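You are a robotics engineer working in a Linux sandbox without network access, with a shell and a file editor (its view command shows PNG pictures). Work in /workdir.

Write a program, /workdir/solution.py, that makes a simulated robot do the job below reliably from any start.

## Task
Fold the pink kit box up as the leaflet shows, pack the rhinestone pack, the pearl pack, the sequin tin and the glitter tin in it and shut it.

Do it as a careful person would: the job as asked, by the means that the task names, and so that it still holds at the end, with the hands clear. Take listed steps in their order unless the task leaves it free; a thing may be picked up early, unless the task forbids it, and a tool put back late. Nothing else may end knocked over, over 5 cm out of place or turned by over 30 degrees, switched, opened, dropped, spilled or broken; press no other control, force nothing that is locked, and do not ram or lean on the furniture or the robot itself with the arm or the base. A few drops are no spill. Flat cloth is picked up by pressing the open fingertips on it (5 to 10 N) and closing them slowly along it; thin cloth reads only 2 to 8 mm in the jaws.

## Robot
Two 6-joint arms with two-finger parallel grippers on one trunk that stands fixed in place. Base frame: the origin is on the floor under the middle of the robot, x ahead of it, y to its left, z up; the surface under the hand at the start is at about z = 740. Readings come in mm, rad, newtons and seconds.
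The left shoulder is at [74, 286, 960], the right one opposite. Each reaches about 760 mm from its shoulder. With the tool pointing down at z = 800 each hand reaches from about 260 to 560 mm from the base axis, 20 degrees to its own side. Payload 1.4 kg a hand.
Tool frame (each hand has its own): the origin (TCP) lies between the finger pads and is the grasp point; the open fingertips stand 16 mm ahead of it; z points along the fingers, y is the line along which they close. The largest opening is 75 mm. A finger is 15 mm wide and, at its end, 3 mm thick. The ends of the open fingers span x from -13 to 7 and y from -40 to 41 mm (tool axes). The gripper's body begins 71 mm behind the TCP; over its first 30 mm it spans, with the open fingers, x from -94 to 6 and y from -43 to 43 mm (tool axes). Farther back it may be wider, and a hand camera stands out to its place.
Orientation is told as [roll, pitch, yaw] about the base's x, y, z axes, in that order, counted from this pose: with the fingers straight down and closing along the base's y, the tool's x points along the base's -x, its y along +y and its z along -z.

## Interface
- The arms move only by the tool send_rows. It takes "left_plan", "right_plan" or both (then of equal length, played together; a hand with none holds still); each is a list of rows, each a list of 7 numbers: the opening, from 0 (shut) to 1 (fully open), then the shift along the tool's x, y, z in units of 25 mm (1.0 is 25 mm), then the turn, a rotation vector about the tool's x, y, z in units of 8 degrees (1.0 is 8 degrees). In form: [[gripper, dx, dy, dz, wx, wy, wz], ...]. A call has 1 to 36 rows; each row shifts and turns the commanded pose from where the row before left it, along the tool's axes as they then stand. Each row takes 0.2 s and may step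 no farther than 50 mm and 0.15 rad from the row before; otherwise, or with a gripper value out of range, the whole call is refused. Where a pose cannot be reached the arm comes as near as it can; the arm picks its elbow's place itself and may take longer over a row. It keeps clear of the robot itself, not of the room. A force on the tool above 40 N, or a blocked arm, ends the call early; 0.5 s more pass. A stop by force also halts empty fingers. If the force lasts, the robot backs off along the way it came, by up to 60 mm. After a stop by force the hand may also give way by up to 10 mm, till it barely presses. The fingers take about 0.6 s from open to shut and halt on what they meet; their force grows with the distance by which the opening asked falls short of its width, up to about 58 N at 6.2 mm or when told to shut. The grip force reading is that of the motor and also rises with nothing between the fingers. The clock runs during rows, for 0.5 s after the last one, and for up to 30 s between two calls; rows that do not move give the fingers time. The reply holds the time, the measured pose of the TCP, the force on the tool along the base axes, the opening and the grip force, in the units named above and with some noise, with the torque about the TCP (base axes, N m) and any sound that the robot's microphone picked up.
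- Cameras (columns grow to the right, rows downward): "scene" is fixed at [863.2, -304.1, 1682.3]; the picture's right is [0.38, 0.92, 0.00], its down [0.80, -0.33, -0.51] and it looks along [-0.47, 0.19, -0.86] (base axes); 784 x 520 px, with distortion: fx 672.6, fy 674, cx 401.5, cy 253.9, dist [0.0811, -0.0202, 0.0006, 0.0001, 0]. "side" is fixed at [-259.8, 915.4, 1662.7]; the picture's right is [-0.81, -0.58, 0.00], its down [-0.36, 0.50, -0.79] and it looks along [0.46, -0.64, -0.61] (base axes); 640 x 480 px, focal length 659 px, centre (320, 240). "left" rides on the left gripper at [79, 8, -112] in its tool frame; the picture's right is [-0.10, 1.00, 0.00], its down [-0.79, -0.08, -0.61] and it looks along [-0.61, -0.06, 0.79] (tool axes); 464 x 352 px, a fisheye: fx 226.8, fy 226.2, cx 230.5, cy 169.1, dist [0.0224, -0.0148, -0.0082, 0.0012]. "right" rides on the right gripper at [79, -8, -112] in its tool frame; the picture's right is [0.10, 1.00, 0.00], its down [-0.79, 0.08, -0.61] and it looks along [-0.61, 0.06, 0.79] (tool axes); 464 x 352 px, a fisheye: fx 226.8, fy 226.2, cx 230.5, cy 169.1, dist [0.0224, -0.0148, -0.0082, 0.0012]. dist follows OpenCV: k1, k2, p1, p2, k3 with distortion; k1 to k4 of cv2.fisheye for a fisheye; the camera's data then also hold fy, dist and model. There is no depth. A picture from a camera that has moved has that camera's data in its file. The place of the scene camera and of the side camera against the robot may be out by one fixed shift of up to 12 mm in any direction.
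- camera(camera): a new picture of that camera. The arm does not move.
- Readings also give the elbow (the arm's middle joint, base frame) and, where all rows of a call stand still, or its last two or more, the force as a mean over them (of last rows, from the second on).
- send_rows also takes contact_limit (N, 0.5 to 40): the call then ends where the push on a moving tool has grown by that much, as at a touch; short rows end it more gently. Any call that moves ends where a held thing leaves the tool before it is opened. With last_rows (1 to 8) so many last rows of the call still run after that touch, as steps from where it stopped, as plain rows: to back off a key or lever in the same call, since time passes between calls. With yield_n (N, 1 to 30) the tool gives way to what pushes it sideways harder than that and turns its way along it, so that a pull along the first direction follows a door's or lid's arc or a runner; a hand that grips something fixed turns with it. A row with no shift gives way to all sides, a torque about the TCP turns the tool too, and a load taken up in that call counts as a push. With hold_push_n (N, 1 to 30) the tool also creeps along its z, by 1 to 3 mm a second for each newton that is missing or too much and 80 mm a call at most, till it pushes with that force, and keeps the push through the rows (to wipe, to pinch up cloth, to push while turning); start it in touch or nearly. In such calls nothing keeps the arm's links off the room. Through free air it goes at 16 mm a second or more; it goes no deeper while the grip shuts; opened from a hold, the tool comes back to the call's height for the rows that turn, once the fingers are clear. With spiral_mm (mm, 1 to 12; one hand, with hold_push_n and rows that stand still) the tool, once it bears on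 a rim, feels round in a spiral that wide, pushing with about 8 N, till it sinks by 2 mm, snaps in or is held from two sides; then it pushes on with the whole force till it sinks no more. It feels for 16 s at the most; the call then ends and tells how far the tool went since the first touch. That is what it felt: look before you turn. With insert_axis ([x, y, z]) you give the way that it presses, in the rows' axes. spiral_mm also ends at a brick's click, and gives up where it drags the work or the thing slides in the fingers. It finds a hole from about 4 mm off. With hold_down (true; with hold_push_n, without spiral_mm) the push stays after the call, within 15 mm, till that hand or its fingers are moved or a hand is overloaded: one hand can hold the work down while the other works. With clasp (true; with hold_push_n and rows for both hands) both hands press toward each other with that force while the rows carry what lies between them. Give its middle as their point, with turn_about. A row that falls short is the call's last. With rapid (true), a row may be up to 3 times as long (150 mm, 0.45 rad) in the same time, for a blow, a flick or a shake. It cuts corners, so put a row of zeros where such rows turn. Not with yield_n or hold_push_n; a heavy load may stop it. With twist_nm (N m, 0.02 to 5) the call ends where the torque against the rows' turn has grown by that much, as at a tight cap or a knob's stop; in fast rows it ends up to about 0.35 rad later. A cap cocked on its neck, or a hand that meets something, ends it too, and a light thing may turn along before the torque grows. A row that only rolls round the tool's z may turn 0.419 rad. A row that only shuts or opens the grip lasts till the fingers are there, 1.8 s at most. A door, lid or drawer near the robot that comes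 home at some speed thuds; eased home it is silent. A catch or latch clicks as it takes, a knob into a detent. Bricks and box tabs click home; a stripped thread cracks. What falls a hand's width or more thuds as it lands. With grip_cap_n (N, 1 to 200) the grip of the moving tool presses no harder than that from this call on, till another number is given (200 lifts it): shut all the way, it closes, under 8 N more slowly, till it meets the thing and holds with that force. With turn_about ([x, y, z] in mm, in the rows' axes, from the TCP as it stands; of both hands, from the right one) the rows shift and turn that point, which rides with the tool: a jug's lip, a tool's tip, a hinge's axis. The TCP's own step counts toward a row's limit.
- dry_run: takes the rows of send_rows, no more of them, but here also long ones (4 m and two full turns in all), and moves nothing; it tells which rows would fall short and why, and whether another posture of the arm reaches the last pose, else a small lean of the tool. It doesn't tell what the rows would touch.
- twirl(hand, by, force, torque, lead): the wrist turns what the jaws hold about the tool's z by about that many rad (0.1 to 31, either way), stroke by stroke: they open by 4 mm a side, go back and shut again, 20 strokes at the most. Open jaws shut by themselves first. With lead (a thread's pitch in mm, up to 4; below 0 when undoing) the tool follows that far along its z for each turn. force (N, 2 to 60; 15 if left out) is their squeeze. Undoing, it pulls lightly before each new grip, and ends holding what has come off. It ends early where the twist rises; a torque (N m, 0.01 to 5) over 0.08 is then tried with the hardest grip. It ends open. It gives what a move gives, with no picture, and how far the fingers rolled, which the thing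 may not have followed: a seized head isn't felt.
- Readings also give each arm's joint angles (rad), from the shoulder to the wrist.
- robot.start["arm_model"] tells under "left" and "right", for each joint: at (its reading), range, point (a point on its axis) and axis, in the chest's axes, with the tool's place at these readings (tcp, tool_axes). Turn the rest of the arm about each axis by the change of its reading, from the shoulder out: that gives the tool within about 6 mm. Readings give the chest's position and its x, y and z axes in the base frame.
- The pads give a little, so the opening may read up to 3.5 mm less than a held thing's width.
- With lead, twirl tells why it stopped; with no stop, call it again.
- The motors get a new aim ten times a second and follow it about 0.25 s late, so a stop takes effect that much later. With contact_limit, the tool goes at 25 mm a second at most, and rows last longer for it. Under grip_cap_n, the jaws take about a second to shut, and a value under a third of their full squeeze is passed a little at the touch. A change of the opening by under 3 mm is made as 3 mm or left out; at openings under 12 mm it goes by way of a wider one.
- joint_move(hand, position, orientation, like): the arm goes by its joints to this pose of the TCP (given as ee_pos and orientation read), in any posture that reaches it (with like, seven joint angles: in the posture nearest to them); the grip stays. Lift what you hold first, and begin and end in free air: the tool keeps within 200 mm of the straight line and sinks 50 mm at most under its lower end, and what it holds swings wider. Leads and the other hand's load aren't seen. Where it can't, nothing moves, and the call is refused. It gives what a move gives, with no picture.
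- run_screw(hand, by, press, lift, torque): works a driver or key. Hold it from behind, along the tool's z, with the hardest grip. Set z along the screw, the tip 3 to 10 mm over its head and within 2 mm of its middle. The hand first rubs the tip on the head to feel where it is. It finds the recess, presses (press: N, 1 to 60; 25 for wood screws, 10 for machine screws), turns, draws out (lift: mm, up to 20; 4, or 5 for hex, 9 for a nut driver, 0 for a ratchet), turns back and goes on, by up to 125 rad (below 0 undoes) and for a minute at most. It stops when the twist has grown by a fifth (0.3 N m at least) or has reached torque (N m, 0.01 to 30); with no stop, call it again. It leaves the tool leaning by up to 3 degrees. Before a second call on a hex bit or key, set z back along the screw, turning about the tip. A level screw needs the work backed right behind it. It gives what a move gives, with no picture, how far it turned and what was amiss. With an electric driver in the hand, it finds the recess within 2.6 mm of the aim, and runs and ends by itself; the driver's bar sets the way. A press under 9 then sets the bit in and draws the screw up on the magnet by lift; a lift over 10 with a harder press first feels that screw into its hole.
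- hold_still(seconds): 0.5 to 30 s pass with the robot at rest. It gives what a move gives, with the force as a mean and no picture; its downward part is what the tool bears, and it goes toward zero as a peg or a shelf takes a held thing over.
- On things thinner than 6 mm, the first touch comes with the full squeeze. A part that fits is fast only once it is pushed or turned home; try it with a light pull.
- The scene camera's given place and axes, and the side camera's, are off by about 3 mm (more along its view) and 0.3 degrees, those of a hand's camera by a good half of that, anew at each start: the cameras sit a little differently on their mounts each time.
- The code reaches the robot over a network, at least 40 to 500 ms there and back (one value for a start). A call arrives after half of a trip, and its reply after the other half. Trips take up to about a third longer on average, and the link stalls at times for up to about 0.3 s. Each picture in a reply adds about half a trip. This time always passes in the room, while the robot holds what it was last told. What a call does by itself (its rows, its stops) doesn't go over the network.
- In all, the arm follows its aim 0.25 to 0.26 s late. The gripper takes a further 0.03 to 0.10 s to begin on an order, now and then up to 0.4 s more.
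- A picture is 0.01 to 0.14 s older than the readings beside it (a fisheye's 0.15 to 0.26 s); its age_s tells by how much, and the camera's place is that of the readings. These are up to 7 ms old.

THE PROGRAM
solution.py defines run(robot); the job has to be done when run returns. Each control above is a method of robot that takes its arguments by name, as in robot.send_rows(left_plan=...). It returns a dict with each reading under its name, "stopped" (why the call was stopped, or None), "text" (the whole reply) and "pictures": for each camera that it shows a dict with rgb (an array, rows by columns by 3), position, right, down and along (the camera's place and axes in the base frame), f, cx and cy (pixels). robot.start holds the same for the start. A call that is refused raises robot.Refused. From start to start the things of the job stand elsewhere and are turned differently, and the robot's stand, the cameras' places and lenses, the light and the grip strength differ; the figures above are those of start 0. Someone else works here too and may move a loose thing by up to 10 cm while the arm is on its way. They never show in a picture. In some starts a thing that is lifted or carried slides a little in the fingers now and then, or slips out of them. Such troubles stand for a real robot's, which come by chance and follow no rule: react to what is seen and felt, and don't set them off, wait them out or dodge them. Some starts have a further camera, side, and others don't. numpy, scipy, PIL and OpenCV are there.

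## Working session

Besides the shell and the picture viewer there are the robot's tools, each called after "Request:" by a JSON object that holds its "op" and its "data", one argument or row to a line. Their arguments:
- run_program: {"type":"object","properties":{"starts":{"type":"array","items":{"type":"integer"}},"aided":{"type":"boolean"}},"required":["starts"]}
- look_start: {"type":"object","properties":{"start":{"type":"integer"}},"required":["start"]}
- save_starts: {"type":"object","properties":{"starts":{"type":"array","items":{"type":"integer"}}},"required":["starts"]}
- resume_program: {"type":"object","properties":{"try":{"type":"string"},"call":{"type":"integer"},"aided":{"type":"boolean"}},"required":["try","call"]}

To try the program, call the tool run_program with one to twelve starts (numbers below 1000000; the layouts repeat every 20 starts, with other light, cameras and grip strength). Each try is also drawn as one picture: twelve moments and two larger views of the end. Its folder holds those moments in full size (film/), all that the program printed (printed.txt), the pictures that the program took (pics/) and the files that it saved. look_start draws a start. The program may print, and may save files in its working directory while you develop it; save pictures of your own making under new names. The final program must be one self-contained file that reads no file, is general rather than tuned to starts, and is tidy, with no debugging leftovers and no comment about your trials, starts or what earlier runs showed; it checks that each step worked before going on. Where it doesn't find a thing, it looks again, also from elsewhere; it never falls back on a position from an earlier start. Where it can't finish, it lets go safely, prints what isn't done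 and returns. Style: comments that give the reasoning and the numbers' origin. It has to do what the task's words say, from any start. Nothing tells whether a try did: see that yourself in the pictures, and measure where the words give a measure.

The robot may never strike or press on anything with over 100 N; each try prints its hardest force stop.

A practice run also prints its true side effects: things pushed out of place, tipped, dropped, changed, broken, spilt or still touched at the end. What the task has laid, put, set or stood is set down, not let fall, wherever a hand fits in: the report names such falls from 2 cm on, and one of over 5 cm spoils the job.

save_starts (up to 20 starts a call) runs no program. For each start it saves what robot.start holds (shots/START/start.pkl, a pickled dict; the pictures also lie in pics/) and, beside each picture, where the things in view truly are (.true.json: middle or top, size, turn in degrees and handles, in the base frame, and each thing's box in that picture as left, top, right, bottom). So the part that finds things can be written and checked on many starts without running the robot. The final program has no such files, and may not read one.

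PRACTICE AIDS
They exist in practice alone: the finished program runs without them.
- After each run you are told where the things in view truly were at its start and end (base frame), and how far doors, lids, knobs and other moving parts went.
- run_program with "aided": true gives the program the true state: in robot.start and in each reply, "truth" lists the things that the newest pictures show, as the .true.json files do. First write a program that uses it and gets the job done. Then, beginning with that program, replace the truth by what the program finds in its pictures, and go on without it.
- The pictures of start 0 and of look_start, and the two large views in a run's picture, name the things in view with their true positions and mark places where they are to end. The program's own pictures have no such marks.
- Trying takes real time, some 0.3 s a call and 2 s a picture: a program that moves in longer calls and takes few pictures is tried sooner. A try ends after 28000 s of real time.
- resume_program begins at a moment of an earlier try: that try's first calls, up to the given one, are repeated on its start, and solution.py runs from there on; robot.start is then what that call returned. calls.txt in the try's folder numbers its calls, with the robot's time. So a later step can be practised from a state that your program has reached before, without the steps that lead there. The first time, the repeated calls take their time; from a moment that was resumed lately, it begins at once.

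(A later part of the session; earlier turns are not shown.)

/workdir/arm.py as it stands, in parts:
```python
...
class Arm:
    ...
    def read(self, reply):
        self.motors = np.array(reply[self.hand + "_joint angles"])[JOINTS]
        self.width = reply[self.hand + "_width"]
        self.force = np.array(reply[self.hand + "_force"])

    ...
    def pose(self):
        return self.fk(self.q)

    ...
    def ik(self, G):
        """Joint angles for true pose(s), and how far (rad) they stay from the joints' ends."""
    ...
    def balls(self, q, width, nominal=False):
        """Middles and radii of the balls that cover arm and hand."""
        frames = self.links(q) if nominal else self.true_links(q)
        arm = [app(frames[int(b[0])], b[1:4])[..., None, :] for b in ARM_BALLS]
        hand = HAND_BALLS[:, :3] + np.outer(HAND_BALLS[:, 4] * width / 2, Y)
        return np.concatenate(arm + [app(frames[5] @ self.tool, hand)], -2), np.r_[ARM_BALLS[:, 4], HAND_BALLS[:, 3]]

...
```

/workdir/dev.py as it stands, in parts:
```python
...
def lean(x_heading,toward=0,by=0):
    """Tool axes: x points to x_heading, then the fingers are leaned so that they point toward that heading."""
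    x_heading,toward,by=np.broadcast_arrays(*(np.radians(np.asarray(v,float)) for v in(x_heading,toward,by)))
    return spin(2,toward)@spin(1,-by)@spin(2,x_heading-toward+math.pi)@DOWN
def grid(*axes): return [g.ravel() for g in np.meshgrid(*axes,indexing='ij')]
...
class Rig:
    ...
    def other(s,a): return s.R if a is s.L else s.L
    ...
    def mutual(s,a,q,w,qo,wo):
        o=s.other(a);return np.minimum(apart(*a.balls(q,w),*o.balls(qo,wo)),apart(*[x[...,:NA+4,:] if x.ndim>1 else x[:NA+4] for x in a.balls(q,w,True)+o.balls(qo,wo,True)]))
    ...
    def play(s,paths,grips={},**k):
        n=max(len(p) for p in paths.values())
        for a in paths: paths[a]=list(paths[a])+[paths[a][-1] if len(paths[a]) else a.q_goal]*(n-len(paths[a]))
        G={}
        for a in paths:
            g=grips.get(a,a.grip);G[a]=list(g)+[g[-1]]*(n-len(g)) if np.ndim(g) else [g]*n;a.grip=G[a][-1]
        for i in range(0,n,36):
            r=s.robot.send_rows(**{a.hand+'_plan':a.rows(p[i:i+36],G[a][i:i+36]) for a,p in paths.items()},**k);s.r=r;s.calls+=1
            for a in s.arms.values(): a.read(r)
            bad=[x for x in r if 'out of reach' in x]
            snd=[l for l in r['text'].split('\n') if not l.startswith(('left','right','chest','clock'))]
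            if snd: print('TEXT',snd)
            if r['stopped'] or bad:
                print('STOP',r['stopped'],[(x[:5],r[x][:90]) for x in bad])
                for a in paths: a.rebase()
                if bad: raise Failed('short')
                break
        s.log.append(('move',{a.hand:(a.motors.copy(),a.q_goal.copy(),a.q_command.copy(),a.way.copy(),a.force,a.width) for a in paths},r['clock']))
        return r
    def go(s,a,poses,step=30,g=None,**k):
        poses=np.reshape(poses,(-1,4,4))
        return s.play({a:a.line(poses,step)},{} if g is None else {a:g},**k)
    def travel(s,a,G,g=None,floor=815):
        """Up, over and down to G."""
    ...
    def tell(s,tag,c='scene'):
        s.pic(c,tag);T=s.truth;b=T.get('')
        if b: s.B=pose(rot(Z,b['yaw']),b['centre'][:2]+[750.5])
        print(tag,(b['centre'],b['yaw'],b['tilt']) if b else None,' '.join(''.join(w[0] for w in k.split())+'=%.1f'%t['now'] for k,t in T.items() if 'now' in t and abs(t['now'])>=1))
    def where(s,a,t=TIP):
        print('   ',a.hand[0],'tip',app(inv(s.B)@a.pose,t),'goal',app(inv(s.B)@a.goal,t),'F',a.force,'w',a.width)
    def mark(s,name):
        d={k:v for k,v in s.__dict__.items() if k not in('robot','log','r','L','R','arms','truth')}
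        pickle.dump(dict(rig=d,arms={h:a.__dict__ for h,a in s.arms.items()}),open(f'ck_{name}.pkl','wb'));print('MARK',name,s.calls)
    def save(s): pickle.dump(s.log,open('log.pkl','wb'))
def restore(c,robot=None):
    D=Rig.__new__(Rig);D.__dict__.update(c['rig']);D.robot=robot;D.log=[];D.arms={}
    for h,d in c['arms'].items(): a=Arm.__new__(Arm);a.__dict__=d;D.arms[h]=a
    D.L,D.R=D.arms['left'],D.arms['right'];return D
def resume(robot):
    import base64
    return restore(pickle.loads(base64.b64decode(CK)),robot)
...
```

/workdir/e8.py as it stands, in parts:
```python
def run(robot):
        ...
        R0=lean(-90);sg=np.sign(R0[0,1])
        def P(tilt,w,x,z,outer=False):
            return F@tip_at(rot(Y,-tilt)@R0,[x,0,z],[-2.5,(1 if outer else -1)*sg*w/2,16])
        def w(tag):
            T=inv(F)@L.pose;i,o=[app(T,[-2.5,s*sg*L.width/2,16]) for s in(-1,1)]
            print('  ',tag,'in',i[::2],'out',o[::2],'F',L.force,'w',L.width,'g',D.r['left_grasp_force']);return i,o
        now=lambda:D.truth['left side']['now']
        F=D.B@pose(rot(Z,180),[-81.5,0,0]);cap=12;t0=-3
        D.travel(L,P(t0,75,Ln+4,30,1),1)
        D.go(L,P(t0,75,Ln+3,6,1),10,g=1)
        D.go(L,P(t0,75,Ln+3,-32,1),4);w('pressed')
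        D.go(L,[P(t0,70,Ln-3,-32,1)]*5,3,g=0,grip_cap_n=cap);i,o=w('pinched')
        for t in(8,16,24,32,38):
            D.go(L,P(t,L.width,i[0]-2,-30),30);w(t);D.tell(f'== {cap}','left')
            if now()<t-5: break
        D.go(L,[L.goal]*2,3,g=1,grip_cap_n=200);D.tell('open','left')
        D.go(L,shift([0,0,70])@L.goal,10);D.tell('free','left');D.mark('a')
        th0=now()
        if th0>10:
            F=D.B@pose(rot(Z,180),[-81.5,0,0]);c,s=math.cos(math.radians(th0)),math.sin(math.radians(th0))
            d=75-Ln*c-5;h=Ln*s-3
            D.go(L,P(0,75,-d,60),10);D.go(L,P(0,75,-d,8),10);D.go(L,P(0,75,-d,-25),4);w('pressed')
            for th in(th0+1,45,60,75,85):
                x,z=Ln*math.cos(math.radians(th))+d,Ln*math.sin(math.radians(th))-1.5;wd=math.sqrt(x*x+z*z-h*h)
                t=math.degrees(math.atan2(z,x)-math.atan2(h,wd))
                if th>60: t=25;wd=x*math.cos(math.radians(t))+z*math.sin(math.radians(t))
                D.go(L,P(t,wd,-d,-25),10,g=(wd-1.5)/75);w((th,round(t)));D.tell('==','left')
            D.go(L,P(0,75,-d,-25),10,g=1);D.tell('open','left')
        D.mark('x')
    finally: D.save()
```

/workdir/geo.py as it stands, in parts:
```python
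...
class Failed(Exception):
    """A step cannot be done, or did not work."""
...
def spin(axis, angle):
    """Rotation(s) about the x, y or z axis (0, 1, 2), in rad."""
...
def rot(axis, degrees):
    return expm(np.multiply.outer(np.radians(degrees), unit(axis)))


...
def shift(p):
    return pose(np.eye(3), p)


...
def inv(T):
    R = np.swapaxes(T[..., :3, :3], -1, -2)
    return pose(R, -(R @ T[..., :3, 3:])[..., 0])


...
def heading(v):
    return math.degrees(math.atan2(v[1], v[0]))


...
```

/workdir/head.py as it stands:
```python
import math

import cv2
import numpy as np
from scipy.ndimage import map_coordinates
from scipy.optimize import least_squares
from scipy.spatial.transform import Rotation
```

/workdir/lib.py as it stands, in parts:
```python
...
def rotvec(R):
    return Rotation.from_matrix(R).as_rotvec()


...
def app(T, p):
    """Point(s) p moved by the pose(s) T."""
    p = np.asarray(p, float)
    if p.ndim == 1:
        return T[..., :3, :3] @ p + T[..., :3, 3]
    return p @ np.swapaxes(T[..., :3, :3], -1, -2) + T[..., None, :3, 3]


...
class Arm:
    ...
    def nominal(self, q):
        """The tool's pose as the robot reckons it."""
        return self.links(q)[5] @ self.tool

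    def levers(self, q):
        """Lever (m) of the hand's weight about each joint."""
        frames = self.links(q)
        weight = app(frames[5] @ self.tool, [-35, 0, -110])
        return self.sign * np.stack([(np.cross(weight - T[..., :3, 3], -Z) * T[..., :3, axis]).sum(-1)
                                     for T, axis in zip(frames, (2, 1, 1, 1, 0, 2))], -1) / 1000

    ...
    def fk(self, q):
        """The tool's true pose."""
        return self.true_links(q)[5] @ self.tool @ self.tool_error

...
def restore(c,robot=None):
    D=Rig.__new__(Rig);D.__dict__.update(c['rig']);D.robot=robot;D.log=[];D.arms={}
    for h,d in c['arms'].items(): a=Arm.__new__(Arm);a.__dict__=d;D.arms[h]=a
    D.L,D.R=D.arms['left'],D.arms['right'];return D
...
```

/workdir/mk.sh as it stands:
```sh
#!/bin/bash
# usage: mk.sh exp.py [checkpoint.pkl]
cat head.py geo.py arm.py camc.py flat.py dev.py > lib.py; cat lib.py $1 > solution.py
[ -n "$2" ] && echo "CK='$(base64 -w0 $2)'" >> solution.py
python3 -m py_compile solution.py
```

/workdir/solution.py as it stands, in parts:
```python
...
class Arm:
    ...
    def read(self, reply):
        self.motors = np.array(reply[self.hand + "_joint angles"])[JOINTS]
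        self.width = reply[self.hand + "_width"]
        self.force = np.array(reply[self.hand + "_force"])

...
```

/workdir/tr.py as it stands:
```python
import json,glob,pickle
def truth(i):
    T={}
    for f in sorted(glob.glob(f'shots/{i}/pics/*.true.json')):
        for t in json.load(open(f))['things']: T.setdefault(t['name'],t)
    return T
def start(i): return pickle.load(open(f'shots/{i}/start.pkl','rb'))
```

```bash
cd /workdir && cat > mock.py <<'EOF'
"""Kinematic dry run of solution.py: catches crashes and reach failures before a real run."""
import sys,runpy,numpy as np,os,io,contextlib
from tr import *
n=int(sys.argv[1]) if len(sys.argv)>1 else 10
ns=runpy.run_path('solution.py');G=ns['run'].__globals__
class Robot:
    class Refused(Exception): pass
    def __init__(s): s.start=start(n);s.T=truth(n);s.start['truth']=list(s.T.values());s.last=dict(s.start);s.rows=0
    def reply(s,**k):
        r=dict(s.last);r.update(stopped=None,text='',truth=[dict(t,now=float(os.environ.get('NOW',30))) if 'now' in t else t for t in s.T.values()]);r.update(k);return r
    def send_rows(s,**k):
        D=sys._getframe(1).f_locals['s']
        for h in('left','right'):
            if h+'_plan' in k:
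                a=D.arms[h];s.last[h+'_joint angles']=list(np.insert(a.q_goal-a.backlash*a.way,2,0));g=k[h+'_plan'][-1][0];s.last[h+'_width']=75*g if g>0 or 'grip_cap_n' not in k else 62
                assert 1<=len(k[h+'_plan'])<=36 and all(0<=r[0]<=1 for r in k[h+'_plan'])
            else: a=D.arms[h];s.last[h+'_joint angles']=list(np.insert(a.motors,2,0))
        return s.reply()
    def camera(s,camera): return s.reply()
    def hold_still(s,seconds): return s.reply()
os.makedirs('/tmp/mock',exist_ok=True);r=Robot();os.chdir('/tmp/mock');out=io.StringIO()
try:
    with contextlib.redirect_stdout(out): ns['run'](r)
    print('mock ok');print('\n'.join(l for l in out.getvalue().split('\n') if 'choose' in l or 'NOTE' in l))
except Exception as e:
    import traceback;print('\n'.join(out.getvalue().split('\n')[-5:]));print(''.join(traceback.format_exc().split('\n',3)[3:])[-900:])
EOF
sed -i 's/D.travel(L,P(t0,75,Ln+4,30,1),1)/D.go(L,shift([0,0,15])@L.goal,10);D.go(L,P(t0,75,Ln+4,30,1),10,1)/' e8.py
./mk.sh e8.py runs/014_start10/ck_x.pkl; NOW=35 python3 mock.py
```

```text
   38 in [-17.9 -30. ] out [-17.9 -30. ] F [-0.6  0.6  0.3] w 0.0 g 0.0
== 12 ([385.0, 65.0, 750.0], -1.0, 0) ls=35.0 lfe=35.0 fw=35.0 wt=35.0 lbe=35.0 iw=35.0 bw=35.0 rs=35.0 rfe=35.0
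TEXT ['']
open ([385.0, 65.0, 750.0], -1.0, 0) ls=35.0 lfe=35.0 fw=35.0 wt=35.0 lbe=35.0 iw=35.0 bw=35.0 rs=35.0 rfe=35.0

                                          ~~~~~~~~~^^^
  File "solution.py", line 531, in run
    D.go(L,shift([0,0,70])@L.goal,10);D.tell('free','left');D.mark('a')
    ~~~~^^^^^^^^^^^^^^^^^^^^^^^^^^^^^
  File "solution.py", line 445, in go
    return s.play({a:a.line(poses,step)},{} if g is None else {a:g},**k)
                     ~~~~~~^^^^^^^^^^^^
  File "solution.py", line 263, in line
    raise Failed(f"the {self.hand} arm does not reach {A[:3, 3].round()}")
<run_path>.Failed: the left arm does not reach [331.  68. 803.]
```

```bash
cd /workdir && sed -i "s/s.last\[h+'_width'\]=75\*g if g>0 or 'grip_cap_n' not in k else 62/s.cap=k.get('grip_cap_n',getattr(s,'cap',200));s.last[h+'_width']=75*g if g>0 or s.cap==200 else 62/; s/text=''/text='clock'/" mock.py
sed -i "s/D.go(L,shift(\[0,0,70\])@L.goal,10);D.tell('free'/D.go(L,P(0,75,-20,30),10);D.tell('free'/; s/D.go(L,P(0,75,-d,60),10);D.go/D.go/" e8.py
./mk.sh e8.py runs/014_start10/ck_x.pkl; NOW=35 python3 mock.py
```

```text
mock ok
```

Request:
{"op": "resume_program", "data": {
  "try": "runs/014_start10",
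  "call": 88,
  "aided": true
}}

```text
start 10: the program ran to its end; ended at 153 s after 14 calls; force stops 0; side effects: none; picture: runs/016_start10/film.png
truly, at the start (base frame, mm): pink kit box middle [385.0, 65.0, 750.0], turned -1.0 degrees; rhinestone pack middle [365.0, -179.0, 758.0], turned 112.0 degrees; pink kit box inside top [385.0, 67.0, 752.0], turned -1.0 degrees; pearl pack middle [265.0, -118.0, 758.0], turned -83.0 degrees; sequin tin middle [279.0, -210.0, 758.0], turned -78.0 degrees; glitter tin middle [260.0, -299.0, 758.0], turned 15.0 degrees; pink kit box left side middle [277.0, 67.0, 750.0], turned to -0.0 degrees (shut 90.0, open 0.0); pink kit box left front ear middle [275.0, -46.0, 750.0], turned to -0.0 degrees (shut 90.0, open 0.0); pink kit box front wall middle [383.0, -48.0, 750.0], turned to -0.0 degrees (shut 90.0, open 0.0); teal project board middle [385.0, 67.0, 744.0], turned -91.0 degrees; pink kit box wall top middle [383.0, -78.0, 750.0], turned to -0.0 degrees (shut 90.0, open 0.0); pink kit box left back ear middle [278.0, 179.0, 750.0], turned to 0.0 degrees (shut 90.0, open 0.0); pink kit box inner wall middle [382.0, -107.0, 750.0], turned to -0.0 degrees (shut 90.0, open 0.0); pink kit box back wall middle [386.0, 179.0, 750.0], turned to -0.0 degrees (shut 90.0, open 0.0); pink kit box right side middle [493.0, 64.0, 750.0], turned to -0.0 degrees (shut 90.0, open 0.0); pink kit box right front ear middle [491.0, -49.0, 750.0], turned to -0.0 degrees (shut 90.0, open 0.0)
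truly, at the end (base frame, mm): pink kit box middle [397.0, 68.0, 750.0], turned 0.0 degrees; rhinestone pack middle [365.0, -179.0, 758.0], turned 112.0 degrees; pink kit box inside top [397.0, 70.0, 752.0], turned 0.0 degrees; pearl pack middle [265.0, -118.0, 758.0], turned -83.0 degrees; sequin tin middle [279.0, -210.0, 758.0], turned -78.0 degrees; glitter tin middle [260.0, -299.0, 758.0], turned 15.0 degrees; pink kit box left side middle [289.0, 67.0, 753.0], turned to 4.4 degrees (shut 90.0, open 0.0); teal project board middle [385.0, 67.0, 744.0], turned -91.0 degrees; pink kit box left front ear middle [290.0, -45.0, 753.0], turned to 0.0 degrees (shut 90.0, open 0.0); pink kit box left back ear middle [289.0, 180.0, 753.0], turned to 0.0 degrees (shut 90.0, open 0.0); pink kit box front wall middle [398.0, -45.0, 751.0], turned to 0.1 degrees (shut 90.0, open 0.0); pink kit box back wall middle [397.0, 181.0, 751.0], turned to 0.1 degrees (shut 90.0, open 0.0); pink kit box wall top middle [398.0, -75.0, 751.0], turned to 0.0 degrees (shut 90.0, open 0.0); pink kit box inner wall middle [398.0, -105.0, 751.0], turned to 0.0 degrees (shut 90.0, open 0.0); pink kit box right side middle [506.0, 68.0, 750.0], turned to 0.0 degrees (shut 90.0, open 0.0); pink kit box left lid wing middle [299.0, 292.0, 751.0], turned to 0.1 degrees (shut 90.0, open 0.0)
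truly, parts that move: pink kit box left side turns from 90 (shut) to 0 (open) degrees: -0 at the start, -0 to 4.6 on the way, 4.4 at the end; pink kit box left front ear turns from 90 (shut) to 0 (open) degrees: -0 at the start, -0 to -0 on the way, 0 at the end; pink kit box front wall turns from 90 (shut) to 0 (open) degrees: -0 at the start, -0 to 0.1 on the way, 0.1 at the end; pink kit box wall top turns from 90 (shut) to 0 (open) degrees: -0 at the start, -0 to -0 on the way, 0 at the end; pink kit box left back ear turns from 90 (shut) to 0 (open) degrees: 0 at the start, 0 to 0 on the way, 0 at the end; pink kit box inner wall turns from 90 (shut) to 0 (open) degrees: -0 at the start, -0 to -0 on the way, 0 at the end; pink kit box back wall turns from 90 (shut) to 0 (open) degrees: -0 at the start, -0 to 0.1 on the way, 0.1 at the end; pink kit box right side turns from 90 (shut) to 0 (open) degrees: -0 at the start, -0 to -0 on the way, 0 at the end
start ([384.0, 65.0, 750.0], -1.0, 0) ls=4.6
   pressed in [-17.4   0.7] out [57.3 -3.1] F [-1.8  1.4 24.8] w 74.8 g 0.0
   pinched in [-13.3  -0.3] out [53.1 -2.9] F [-4.3  0.  21.4] w 66.4 g 6.7
   8 in [-11.9  -0.6] out [31.8  4.4] F [-1.7  0.3 16.5] w 44.0 g 0.1
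== 12 ([398.0, 68.0, 750.0], 0.0, 0) ls=4.5
   16 in [-11.   -1.2] out [12.3  5.2] F [-1.2  1.2 15.5] w 24.2 g 0.1
== 12 ([397.0, 68.0, 750.0], 0.0, 0) ls=4.5
open ([397.0, 68.0, 750.0], 0.0, 0) ls=4.4
free ([397.0, 68.0, 750.0], 0.0, 0) ls=4.4
MARK a 102
MARK x 102
```

```bash
cd /workdir
head -c 1500 runs/016_start10/calls.txt | tail -c 300; tail -n 3 runs/016_start10/calls.txt | cut -c1-400
cat > a8.py <<'EOF'
from lib import *
D=restore(pickle.load(open('runs/009_start10/ck_cal.pkl','rb')))
np.set_printoptions(precision=2)
A=[];Bv=[]
for r in('009','010','011','012','014','016'):
    for e in pickle.load(open(f'runs/{r}_start10/log.pkl','rb')):
        if e[0]!='move': continue
        for h,(m,qg,qc,way,F,w) in e[1].items():
            a=D.arms[h];p=a.nominal(m)[:3,3]+a.nominal(m)[:3,2]*16
            J=np.array([(app(a.nominal(m+d),[0,0,16])-p)/1e-4/1000 for d in np.eye(6)*1e-4])
            A.append(-J@F);Bv.append(qc-m)
A=np.array(A);Bv=np.array(Bv)
for j in range(6):
    k=(A[:,j]@Bv[:,j])/(Bv[:,j]@Bv[:,j]);print(j,'k',round(k,1),'res',np.std(A[:,j]-k*Bv[:,j]).round(2),'rms',A[:,j].std().round(2),'dq',(Bv[:,j].std()*1000).round(1))
EOF
python3 a8.py
```

```text
.9 s camera
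65 118.0 s send_rows
66 119.1 s send_rows
67 121.1 s send_rows
68 122.9 s send_rows
69 124.0 s send_rows
70 124.1 s camera
71 125.3 s send_rows
72 126.2 s send_rows
73 128.2 s send_rows
74 130.5 s send_rows
75 131.5 s send_rows
76 131.6 s camera
77 132.4 s send_rows
78 132.5 s camera
79 100 151.4 s camera
101 153.2 s send_rows
102 153.3 s camera
0 k 55.1 res 0.36 rms 0.53 dq 7.0
1 k 49.6 res 1.02 rms 1.65 dq 27.7
2 k 78.6 res 0.65 rms 1.12 dq 11.7
3 k 12.1 res 0.85 rms 0.93 dq 35.2
4 k 0.8 res 0.29 rms 0.29 dq 14.6
5 k 8.4 res 0.12 rms 0.13 dq 8.9
```

```bash
cd /workdir && cat > box.py <<'EOF'
# ---------------------------------------------------------------- the box

# The flat blank, in mm from the middle of its base and of the card's 3 mm: u across, v toward the lid.
# Each panel: the panel it hangs on, a point on the crease, the heading away from the crease, its outline.
def mirrored(half):
    return half + [(-u, v) for u, v in half[::-1]]


PANELS = {
    "base": (None, (0, 0), 0, mirrored([(81.5, -86.5), (81.5, 86.5)])),
    "front wall": ("base", (0, -86.5), -90, mirrored([(80.5, -139.5), (80.5, -86.5)])),
    "wall top": ("front wall", (0, -139.5), -90, mirrored([(79.7, -146.5), (79.7, -139.5)])),
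    "inner wall": ("wall top", (0, -146.5), -90, mirrored(
        [(26, -197), (29, -200), (61, -200), (64, -197), (76, -197), (79.5, -146.5)])),
    "back wall": ("base", (0, 86.5), 90, mirrored([(80.5, 86.5), (80.5, 139.5)])),
    "lid": ("back wall", (0, 139.5), 90, mirrored([(76.5, 139.5), (76.5, 303)])),
    "lid flap": ("lid", (0, 303), 90, mirrored([(73, 303), (59.3, 349.3)])),
}
for _name, _s in (("left", -1), ("right", 1)):
    for _part, (_parent, _at, _out, _shape) in {
        " side": ("base", (81.5, 0), 90 - 90 * _s, [(81.5, -83), (134.4, -83), (134.4, 84.5), (81.5, 84.5)]),
        " front ear": (_name + " side", (108, -83), -90, [(84.5, -142.7), (122.3, -142.7), (132.7, -122.7), (132.7, -83), (84.5, -83)]),
        " back ear": (_name + " side", (108, 84.5), 90, [(84.5, 84.5), (132.7, 84.5), (132.7, 124.7), (122.3, 144.3), (84.5, 144.3)]),
        " lid wing": ("lid", (75.5, 225), 90 - 90 * _s, [(75.5, 146), (87.7, 150), (96.3, 156.7), (110, 175), (121, 196.7),
                                                         (121, 281.3), (75.5, 298.6)]),
    }.items():
        PANELS[_name + _part] = (_parent, (_s * _at[0], _at[1]), _out, [(_s * u, v) for u, v in _shape][::_s])
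CREASES = {name: pose(rot(Z, out), (*at, 0)) for name, (_, at, out, _) in PANELS.items()}


class Box:
    """The box as it is believed to be: the pose of its base and the angle of each crease."""

    def __init__(self, T, angles=None):
        self.T = T
        self.angles = dict.fromkeys(PANELS, 0.0) | (angles or {})

    def folded(self, angles):
        return Box(self.T, self.angles | angles)

    def frames(self):
        """For each panel, the pose that takes its place on the flat blank to its place in the room."""
        frames = {None: self.T}
        for name, (parent, *_) in PANELS.items():
            fold = pose(spin(1, -math.radians(self.angles[name])), np.zeros(3))
            frames[name] = frames[parent] @ CREASES[name] @ fold @ inv(CREASES[name])
        del frames[None]
        return frames

    def crease(self, name):
        """A frame on the crease: x toward the panel where it lies unfolded, z the way that it folds."""
        return self.frames()[PANELS[name][0]] @ CREASES[name]

    def room(self, middles, radii, but=()):
        """How far these balls stay from the card."""
        least = np.full(middles.shape[:-2], np.inf)
        for name, T in self.frames().items():
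            if name not in but:
                p, outline = app(inv(T), middles), np.array(PANELS[name][3])
                beside = np.maximum(np.maximum(outline.min(0) - p[..., :2], p[..., :2] - outline.max(0)), 0)
                least = np.minimum(least, (np.sqrt((beside ** 2).sum(-1) + p[..., 2] ** 2) - radii - 1.5).min(-1))
        return least


EOF
sed -i 's/cat head.py geo.py arm.py camc.py flat.py dev.py/cat head.py geo.py arm.py camc.py box.py flat.py dev.py dev2.py/' mk.sh
python3 - <<'EOF'
s=open('dev.py').read()
s=s.replace("a.way.copy(),a.force,a.width) for a in paths},r['clock']))","a.way.copy(),a.force,a.width,r[a.hand+'_torque']) for a in paths},r['clock']))")
s=s.replace("        if b: s.B=pose(rot(Z,b['yaw']),b['centre'][:2]+[750.5])\n","        if b: s.B=pose(rot(Z,b['yaw']),b['centre'][:2]+[750.5])\n        s.box=Box(s.B,(s.box.angles if hasattr(s,'box') else {})|{k:t['now'] for k,t in T.items() if 'now' in t})\n")
open('dev.py','w').write(s)
EOF
cat > dev2.py <<'EOF'
def rate(D,a,G,cost,width,boxes,but=()):
    """Scores candidates x waypoints."""
    q,spare=a.ik(G);spare=spare.min(1);ok=np.flatnonzero(spare>.08)
    q=q[ok];room=D.room(a,q,width).min(1) if len(ok) else np.zeros(0);p,r=a.balls(q,width)
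    card=np.min([b.room(p,r,but).min(1) for b in boxes],0) if len(ok) else room
    sc=cost[ok]+np.maximum(0,.3-spare[ok])*60+np.maximum(0,20-room)*.5+np.maximum(0,6-room)*10+np.maximum(0,8-card)*2+np.maximum(0,1-card)*20
    o=np.argsort(sc);o=o[(room[o]>0)&(card[o]>-1)]
    return ok[o],q[o],sc[o]
def holders(D,a,pts,pcost,boxes,panel='base'):
    T=boxes[0].frames()[panel];az=heading(app(T,[*pts[0],0])-a.foot)
    xh,tw,by,k=grid(np.arange(-90,91,30),np.arange(-90,91,30),[0,12,24,36,48],np.arange(len(pts)));m=(by>0)|(tw==0);xh,tw,by,k=xh[m],tw[m],by[m],k[m]
    R=lean(az+180+xh,az+tw,by);P=app(T,np.c_[np.array(pts),np.full(len(pts),1.5)])[k]
    corners=np.array([[x,y,16] for x in(-10,5) for y in(-3,3)]);c=corners@np.swapaxes(R,1,2);wt=np.exp(-(c[...,2]-c[...,2].min(1,keepdims=True))*2);low=(c*wt[...,None]).sum(1)/wt.sum(1)[:,None]
    G=np.stack([pose(R,P-low+Z*z) for z in(60,0)],1);i,q,sc=rate(D,a,G,np.array(pcost)[k]+by*.15+(by/20)**2+abs(xh)*.01,0,boxes)
    return G[i],q,sc,np.c_[np.array(pts)[k],xh,tw,by][i]
def pair(D,opts):
    """opts: per arm (pusher G,q,score,info,width, holder G,q,score,info)."""
    best=None
    for a,(G,q,sc,info,w),(HG,hq,hsc,hinfo) in opts:
        o=D.other(a);hq=hq[:400,-1]
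        for i in range(min(len(sc),14)):
            if not len(hq) or best and sc[i]+hsc[0]>best[0]: break
            c=np.min([D.mutual(o,hq,0,qq,w) for qq in q[i]],0);tot=sc[i]+hsc[:400]+np.maximum(0,30-c)*.4+np.maximum(0,10-c)*10;j=np.argmin(tot)
            if c[j]>0 and(best is None or tot[j]<best[0]): best=tot[j],a,G[i],HG[j],info[i],hinfo[j],c[j]
    if best is None: raise Failed('no pair')
    print('   choose',best[1].hand,'pushes',best[4],'hold',best[5],'clear',round(best[6]),'score',round(best[0],1));return best[1:4]+(best[4],)
def pad_pose(F,y,flip,psi,tilt,w,x,z):
    """Pad's tip at (x,y,z) of the crease frame, facing the crease."""
    R=spin(1,-np.radians(tilt))@spin(0,np.radians(psi))@lean(90*flip);sg=np.sign(R[...,0,1]);cx=np.where(np.abs(psi)<1,-2.5,np.where(R[...,2,0]<0,5,-10))
    t=np.stack(np.broadcast_arrays(cx,sg*w/2,16.),-1)
    return F@pose(R,np.stack(np.broadcast_arrays(x,y,z),-1)-(R@t[...,None])[...,0])
def plan_lift(D,name,L,ys,end,pts,pcost,panel='base',w=50):
    F=D.box.crease(name);boxes=[D.box.folded({name:t}) for t in(0,60,end)];opts=[]
    y,flip,psi,tilt=grid(ys,[1,-1],[0,-10,10,-20,20,-30,30],[-6,-12])
    r=L-13;way=[(L+4,40),(L+4,-1.5)]+[(r*math.cos(t),r*math.sin(t)) for t in np.radians([50,end])]
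    G=np.stack([pad_pose(F,y,flip,psi,tilt,w,x,z) for x,z in way],1)
    for a in(D.L,D.R):
        i,q,sc=rate(D,a,G,abs(psi)*.25+abs(y-ys[0])*.02-tilt*.1,w,[D.box],but=[name])
        if len(i): opts.append((a,(G[i],q,sc,np.c_[y,flip,psi,tilt][i],w),holders(D,D.other(a),pts,pcost,boxes,panel)))
    return pair(D,opts)
EOF
cat > e10.py <<'EOF'
def side(D,name):
    L=53;w=50;s=1 if 'right' in name else -1
    pts=[(-s*u,v) for u in(50,20) for v in(0,-45,45)]
    a,G,H,(y,flip,psi,tilt)=plan_lift(D,name,L,[0,30,-30,55,-55],110,pts,[0,1,1,1,2,2]);o=D.other(a);F=D.box.crease(name)
    P=lambda x,z:pad_pose(F,y,flip,psi,tilt,w,x,z)
    def wh(tag):
        t=app(inv(P(0,0)),app(F,[0,y,0]));print('  ',tag,'tip',app(inv(F)@a.pose,t),'F',a.force@F[:3,:3],'holder',o.force@F[:3,:3])
    D.travel(o,H[0],0);D.go(o,shift(Z*6)@H[1],15);D.go(o,shift(-Z*25)@H[1],5);D.where(o)
    D.travel(a,G[0],w/75);D.go(a,P(L+4,4),12);wh('over');D.go(a,P(L+4,-9),4);wh('down')
    D.go(a,P(L-16,-8),5);wh('push')
    arc=lambda t,r:P(r*math.cos(math.radians(t)),r*math.sin(math.radians(t))-2)
    for ts in((0,5,10),(20,30),(40,50,60),(70,80,90),(100,110)):
        D.go(a,[arc(t,37) for t in ts],6);wh(ts[-1]);D.tell('==',a.hand)
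    D.go(a,arc(55,45),10);D.tell('free',a.hand)
    D.go(a,shift(Z*50)@a.goal,15);D.go(o,H[0],15)
def run(robot):
    D=resume(robot)
    try:
        D.tell('start');side(D,'right side');D.tell('end');D.mark('a')
    finally: D.save()
EOF
./mk.sh e10.py runs/009_start10/ck_cal.pkl; time NOW=0 python3 mock.py
```

```text
   110 tip [-12.7  55.   32.8] F [-0.6  0.6  0.3] holder [ 0.2 -0.4 -0.2]
== ([385.0, 65.0, 750.0], -1.0, 0) 
free ([385.0, 65.0, 750.0], -1.0, 0) 
end ([385.0, 65.0, 750.0], -1.0, 0) 

                                          ~~~~~~~~~^^^
  File "solution.py", line 634, in run
    D.tell('start');side(D,'right side');D.tell('end');D.mark('a')
                                                       ~~~~~~^^^^^
  File "solution.py", line 543, in mark
    pickle.dump(dict(rig=d,arms={h:a.__dict__ for h,a in s.arms.items()}),open(f'ck_{name}.pkl','wb'));print('MARK',name,s.calls)
    ~~~~~~~~~~~^^^^^^^^^^^^^^^^^^^^^^^^^^^^^^^^^^^^^^^^^^^^^^^^^^^^^^^^^^^^^^^^^^^^^^^^^^^^^^^^^^^^^^^
_pickle.PicklingError: Can't pickle <class '<run_path>.Box'>: import of module '<run_path>' failed

real	0m2.659s
user	0m2.209s
sys	0m0.264s
```

```bash
cd /workdir && python3 - <<'EOF'
s=open('dev.py').read()
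s=s.replace("'arms','truth')}\n","'arms','truth','box')};d['boxstate']=(s.box.T,s.box.angles)\n")
s=s.replace("    D.L,D.R=D.arms['left'],D.arms['right'];return D","    if hasattr(D,'boxstate'): D.box=Box(*D.boxstate)\n    D.L,D.R=D.arms['left'],D.arms['right'];return D")
open('dev.py','w').write(s)
EOF
./mk.sh e10.py runs/009_start10/ck_cal.pkl; NOW=0 python3 mock.py
```

```text
mock ok
   choose left pushes [ 55   1 -10  -6] hold [-50 -45  90   0   0] clear 36 score 6.1
```

Request:
{"op": "resume_program", "data": {
  "try": "runs/009_start10",
  "call": 63,
  "aided": true
}}

```text
start 10: the program ran to its end; ended at 146 s after 23 calls; force stops 0; side effects: none; picture: runs/017_start10/film.png
truly, at the start (base frame, mm): pink kit box middle [385.0, 65.0, 750.0], turned -1.0 degrees; rhinestone pack middle [365.0, -179.0, 758.0], turned 112.0 degrees; pink kit box inside top [385.0, 67.0, 752.0], turned -1.0 degrees; pearl pack middle [265.0, -118.0, 758.0], turned -83.0 degrees; sequin tin middle [279.0, -210.0, 758.0], turned -78.0 degrees; glitter tin middle [260.0, -299.0, 758.0], turned 15.0 degrees; pink kit box left side middle [277.0, 67.0, 750.0], turned to -0.0 degrees (shut 90.0, open 0.0); pink kit box left front ear middle [275.0, -46.0, 750.0], turned to -0.0 degrees (shut 90.0, open 0.0); pink kit box front wall middle [383.0, -48.0, 750.0], turned to -0.0 degrees (shut 90.0, open 0.0); teal project board middle [385.0, 67.0, 744.0], turned -91.0 degrees; pink kit box wall top middle [383.0, -78.0, 750.0], turned to -0.0 degrees (shut 90.0, open 0.0); pink kit box left back ear middle [278.0, 179.0, 750.0], turned to 0.0 degrees (shut 90.0, open 0.0); pink kit box inner wall middle [382.0, -107.0, 750.0], turned to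 -0.0 degrees (shut 90.0, open 0.0); pink kit box back wall middle [386.0, 179.0, 750.0], turned to -0.0 degrees (shut 90.0, open 0.0); pink kit box right side middle [493.0, 64.0, 750.0], turned to -0.0 degrees (shut 90.0, open 0.0); pink kit box right front ear middle [491.0, -49.0, 750.0], turned to -0.0 degrees (shut 90.0, open 0.0)
truly, at the end (base frame, mm): pink kit box middle [385.0, 66.0, 750.0], turned -1.0 degrees; rhinestone pack middle [365.0, -179.0, 758.0], turned 112.0 degrees; pink kit box inside top [385.0, 67.0, 752.0], turned -1.0 degrees; pearl pack middle [265.0, -118.0, 758.0], turned -83.0 degrees; sequin tin middle [279.0, -210.0, 758.0], turned -78.0 degrees; glitter tin middle [260.0, -299.0, 758.0], turned 15.0 degrees; pink kit box left side middle [277.0, 67.0, 751.0], turned to 0.0 degrees (shut 90.0, open 0.0); teal project board middle [385.0, 67.0, 744.0], turned -91.0 degrees; pink kit box front wall middle [384.0, -48.0, 751.0], turned to 0.0 degrees (shut 90.0, open 0.0); pink kit box left front ear middle [276.0, -45.0, 751.0], turned to 0.0 degrees (shut 90.0, open 0.0); pink kit box right side middle [493.0, 64.0, 751.0], turned to 0.2 degrees (shut 90.0, open 0.0); pink kit box right back ear middle [495.0, 177.0, 751.0], turned to 0.0 degrees (shut 90.0, open 0.0); pink kit box wall top middle [383.0, -78.0, 751.0], turned to -0.0 degrees (shut 90.0, open 0.0); pink kit box back wall middle [387.0, 179.0, 751.0], turned to 0.0 degrees (shut 90.0, open 0.0); pink kit box inner wall middle [383.0, -107.0, 751.0], turned to -0.0 degrees (shut 90.0, open 0.0); pink kit box left back ear middle [279.0, 180.0, 751.0], turned to 0.0 degrees (shut 90.0, open 0.0)
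truly, parts that move: pink kit box left side turns from 90 (shut) to 0 (open) degrees: -0 at the start, -0 to -0 on the way, 0 at the end; pink kit box left front ear turns from 90 (shut) to 0 (open) degrees: -0 at the start, -0 to -0 on the way, 0 at the end; pink kit box front wall turns from 90 (shut) to 0 (open) degrees: -0 at the start, -0 to -0 on the way, 0 at the end; pink kit box wall top turns from 90 (shut) to 0 (open) degrees: -0 at the start, -0 to -0 on the way, -0 at the end; pink kit box left back ear turns from 90 (shut) to 0 (open) degrees: 0 at the start, 0 to 0 on the way, 0 at the end; pink kit box inner wall turns from 90 (shut) to 0 (open) degrees: -0 at the start, -0 to -0 on the way, -0 at the end; pink kit box back wall turns from 90 (shut) to 0 (open) degrees: -0 at the start, -0 to -0 on the way, 0 at the end; pink kit box right side turns from 90 (shut) to 0 (open) degrees: -0 at the start, -0 to 4.7 on the way, 0.2 at the end
start ([385.0, 65.0, 750.0], -1.0, 0) 
   choose left pushes [ 55   1 -10  -6] hold [-50 -45  90   0   0] clear 36 score 6.1
    r tip [-51.1 -46.4   0.2] goal [-50.  -45.  -23.5] F [-2.8 -0.8 15.6] w 0.0
   over tip [57.7 52.1  4.5] F [-4.8  2.   0.9] holder [-3.  -2.1 14.1]
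   down tip [57.8 52.1 -2.7] F [-0.1 -0.   3.3] holder [-2.1 -2.4 12.4]
   push tip [52.8 52.6 -2.5] F [ 6.7 -1.1  1.4] holder [-2.1 -1.7 14.4]
   10 tip [51.  52.3  1.8] F [-0.8  1.8 -2.1] holder [-2.4 -1.3 14.2]
== ([385.0, 65.0, 750.0], -1.0, 0) rs=4.7
   30 tip [28.3 56.3 11.3] F [ 3.  -1.1 -0.6] holder [-2.4 -1.5 13.1]
== ([385.0, 65.0, 750.0], -1.0, 0) 
   60 tip [17.9 55.6 25.1] F [ 3.8 -1.4 -0.6] holder [-2.9 -2.4 13.9]
== ([385.0, 66.0, 750.0], -1.0, 0) 
   90 tip [-0.6 54.8 30.9] F [ 3.6 -1.3 -0.6] holder [-3.  -2.  13.4]
== ([385.0, 66.0, 750.0], -1.0, 0) 
   110 tip [-14.4  55.   28. ] F [ 3.3 -1.3 -0.1] holder [-3.4 -1.4 13.4]
== ([385.0, 66.0, 750.0], -1.0, 0) 
free ([385.0, 66.0, 750.0], -1.0, 0) 
end ([385.0, 66.0, 750.0], -1.0, 0) 
MARK a 86
```

```bash
cd /workdir && cat > a8.py <<'EOF'
from lib import *
import sys
D=restore(pickle.load(open('runs/009_start10/ck_cal.pkl','rb')))
np.set_printoptions(precision=2)
A=[];Bv=[]
for r in sys.argv[1:]:
    for e in pickle.load(open(f'runs/{r}_start10/log.pkl','rb')):
        if e[0]!='move': continue
        for h,(m,qg,qc,way,F,w,M) in e[1].items():
            a=D.arms[h];T=a.nominal(m)
            J=np.array([np.r_[(a.nominal(m+d)[:3,3]-T[:3,3])/1000,rotvec(a.nominal(m+d)[:3,:3]@T[:3,:3].T)]/1e-4 for d in np.eye(6)*1e-4])
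            A.append(-J@np.r_[F,M]);Bv.append(qc-m);print(h[0],A[-1],(Bv[-1]*1000).round())
A=np.array(A);Bv=np.array(Bv)
for j in range(6):
    k=np.polyfit(Bv[:,j],A[:,j],1);print(j,'k',k,'res',np.std(A[:,j]-np.polyval(k,Bv[:,j])).round(2),'rms',A[:,j].std().round(2),'dq',(Bv[:,j].std()*1000).round(1))
EOF
python3 a8.py 017
```

```text
r [-0.23  0.26  0.6   0.36  0.1   0.02] [  7.  14.  -4.  -1.   8. -11.]
r [-0.13  0.77  0.55  0.11 -0.02  0.03] [  2.  16.  13. -23.   8. -11.]
r [-0.78  5.84  2.71 -0.25 -0.32 -0.  ] [ -1.  69.  22. -85.   1. -11.]
l [ 0.4   0.18  0.03 -0.11 -0.18 -0.06] [  2.   7.  19.  -9. -11.  -2.]
l [-0.02 -0.6  -1.47 -1.35 -0.06 -0.21] [ -0.   9.  21. -17. -11.  -2.]
l [-0.04  1.55  0.77 -0.02 -0.05  0.02] [ -1.  20.  23. -29. -11.  -4.]
l [ 0.77  1.78  2.42  1.5  -0.23  0.26] [ 12.  -7.  22.  26. -16.  17.]
l [ 0.59 -1.17 -0.92 -0.29 -0.18  0.01] [ 10. -20.  -9.  70. -16.  18.]
l [ 0.06  0.32  0.94  0.81 -0.09  0.15] [  2. -23.   7.   9. -16.  13.]
l [ 0.07  0.4   1.2   1.   -0.08  0.21] [  3. -28.  17. -15. -16.  13.]
l [ 0.12  0.34  1.16  0.93 -0.12  0.18] [  2. -29.  22. -20. -15.  10.]
l [ 0.06  0.52  1.22  0.87 -0.09  0.19] [  1. -27.  14. -14. -15.  11.]
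l [-0.16 -0.8  -2.21 -1.81  0.09 -0.35] [ -1.  20. -20.  14.  -9.  -0.]
l [ 0.09 -0.33 -0.01  0.21 -0.1   0.04] [ -1. -13. -28.  21.  -9.   0.]
r [ 0.15 -1.07 -1.11 -0.43  0.09 -0.14] [ -0. -16. -13.   8.  -9.  -6.]
0 k [57.55 -0.08] res 0.26 rms 0.35 dq 3.9
1 k [42.91  0.56] res 1.22 rms 1.64 dq 25.6
2 k [48.05  0.06] res 1.06 rms 1.33 dq 16.7
3 k [0.32 0.1 ] res 0.86 rms 0.86 dq 32.5
4 k [ 4.07 -0.05] res 0.11 rms 0.11 dq 8.1
5 k [9.19 0.  ] res 0.13 rms 0.16 dq 9.9
```

```bash
cd /workdir && cat > a8.py <<'EOF'
from lib import *
D=restore(pickle.load(open('runs/009_start10/ck_cal.pkl','rb')))
np.set_printoptions(precision=2)
S={'left':[],'right':[]}
for r in ('009','017'):
    for e in pickle.load(open(f'runs/{r}_start10/log.pkl','rb')):
        if e[0]!='move': continue
        for h,x in e[1].items():
            m,qg,qc,way,F=x[:5];a=D.arms[h]
            if a.fk(m)[2,3]>785 and not(S[h] and np.abs(S[h][-1][3]-qg).max()<1e-6): S[h].append((qc-m,way,a.levers(m),qg))
for h in S:
    d,w,l,_=map(np.array,zip(*S[h]));print(h,len(d))
    for j in range(6):
        A=np.c_[w[:,j],l[:,j]+1e-9,np.ones(len(d))];k=np.linalg.lstsq(A,d[:,j]*1000,rcond=1e-4)[0];print(' ',j,k,'res',np.std(d[:,j]*1000-A@k).round(1),'lever',l[:,j].min().round(2),l[:,j].max().round(2))
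d,w,l,_=map(np.array,zip(*S['left']))
for j in(1,2,3): print(j,' '.join('%.0f/%.0f/%.2f'%(a*1000,b,c) for a,b,c in zip(d[:,j],w[:,j],l[:,j])))
EOF
python3 a8.py
```

```text
left 27
  0 [ 2.7  -0.   -0.29] res 1.9 lever -0.0 -0.0
  1 [17.06 -6.64  1.52] res 5.5 lever 0.19 0.52
  2 [ 14.03 -70.73  11.42] res 6.5 lever 0.19 0.29
  3 [11.8  43.22  1.67] res 5.7 lever -0.0 0.06
  4 [   8.12 -158.7     0.02] res 4.8 lever -0.03 0.04
  5 [  7.28 348.9    4.21] res 2.8 lever -0.01 0.01
right 22
  0 [4.05 0.   0.31] res 3.2 lever 0.0 0.0
  1 [15.53  3.68 -2.54] res 3.8 lever 0.26 0.51
  2 [  9.01 -87.63  22.33] res 7.4 lever 0.24 0.34
  3 [   6.07 -156.78    6.31] res 8.5 lever 0.01 0.1
  4 [  8.71 -46.99   1.46] res 3.1 lever -0.03 0.04
  5 [ 6.41 73.33  0.4 ] res 5.3 lever -0.01 0.0
1 -12/-1/0.30 22/1/0.45 -15/-1/0.40 -11/-1/0.31 -14/-1/0.32 22/1/0.52 -17/-1/0.42 14/1/0.38 14/1/0.38 -15/-1/0.19 -15/-1/0.19 20/1/0.44 20/1/0.44 -20/-1/0.30 -22/-1/0.30 -17/-1/0.30 8/1/0.27 -19/-1/0.29 -9/-1/0.30 12/1/0.31 -10/-1/0.27 7/1/0.47 -28/-1/0.44 -29/-1/0.42 -27/-1/0.41 20/1/0.44 -13/-1/0.44
2 7/1/0.26 -30/-1/0.25 3/1/0.28 4/1/0.23 8/1/0.26 -25/-1/0.29 5/1/0.27 4/1/0.21 4/1/0.21 9/1/0.26 9/1/0.26 -26/-1/0.25 -26/-1/0.25 9/1/0.22 9/1/0.22 -8/-1/0.26 1/1/0.19 -10/-1/0.19 -9/-1/0.20 -13/-1/0.20 7/1/0.20 19/1/0.25 17/1/0.23 22/1/0.23 14/1/0.23 -20/-1/0.24 -28/-1/0.25
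3 -9/-1/0.02 23/1/0.00 -10/-1/0.05 8/1/0.02 -11/-1/0.06 20/1/0.04 -5/-1/0.05 7/1/0.01 7/1/0.01 -9/-1/0.04 -9/-1/0.04 22/1/0.01 22/1/0.01 -5/-1/0.03 -5/-1/0.03 11/1/0.02 2/-1/0.00 11/1/0.00 7/1/0.00 13/1/0.00 7/1/0.00 -9/-1/-0.00 -15/-1/-0.00 -20/-1/-0.00 -14/-1/-0.00 14/1/-0.00 21/1/-0.00
```

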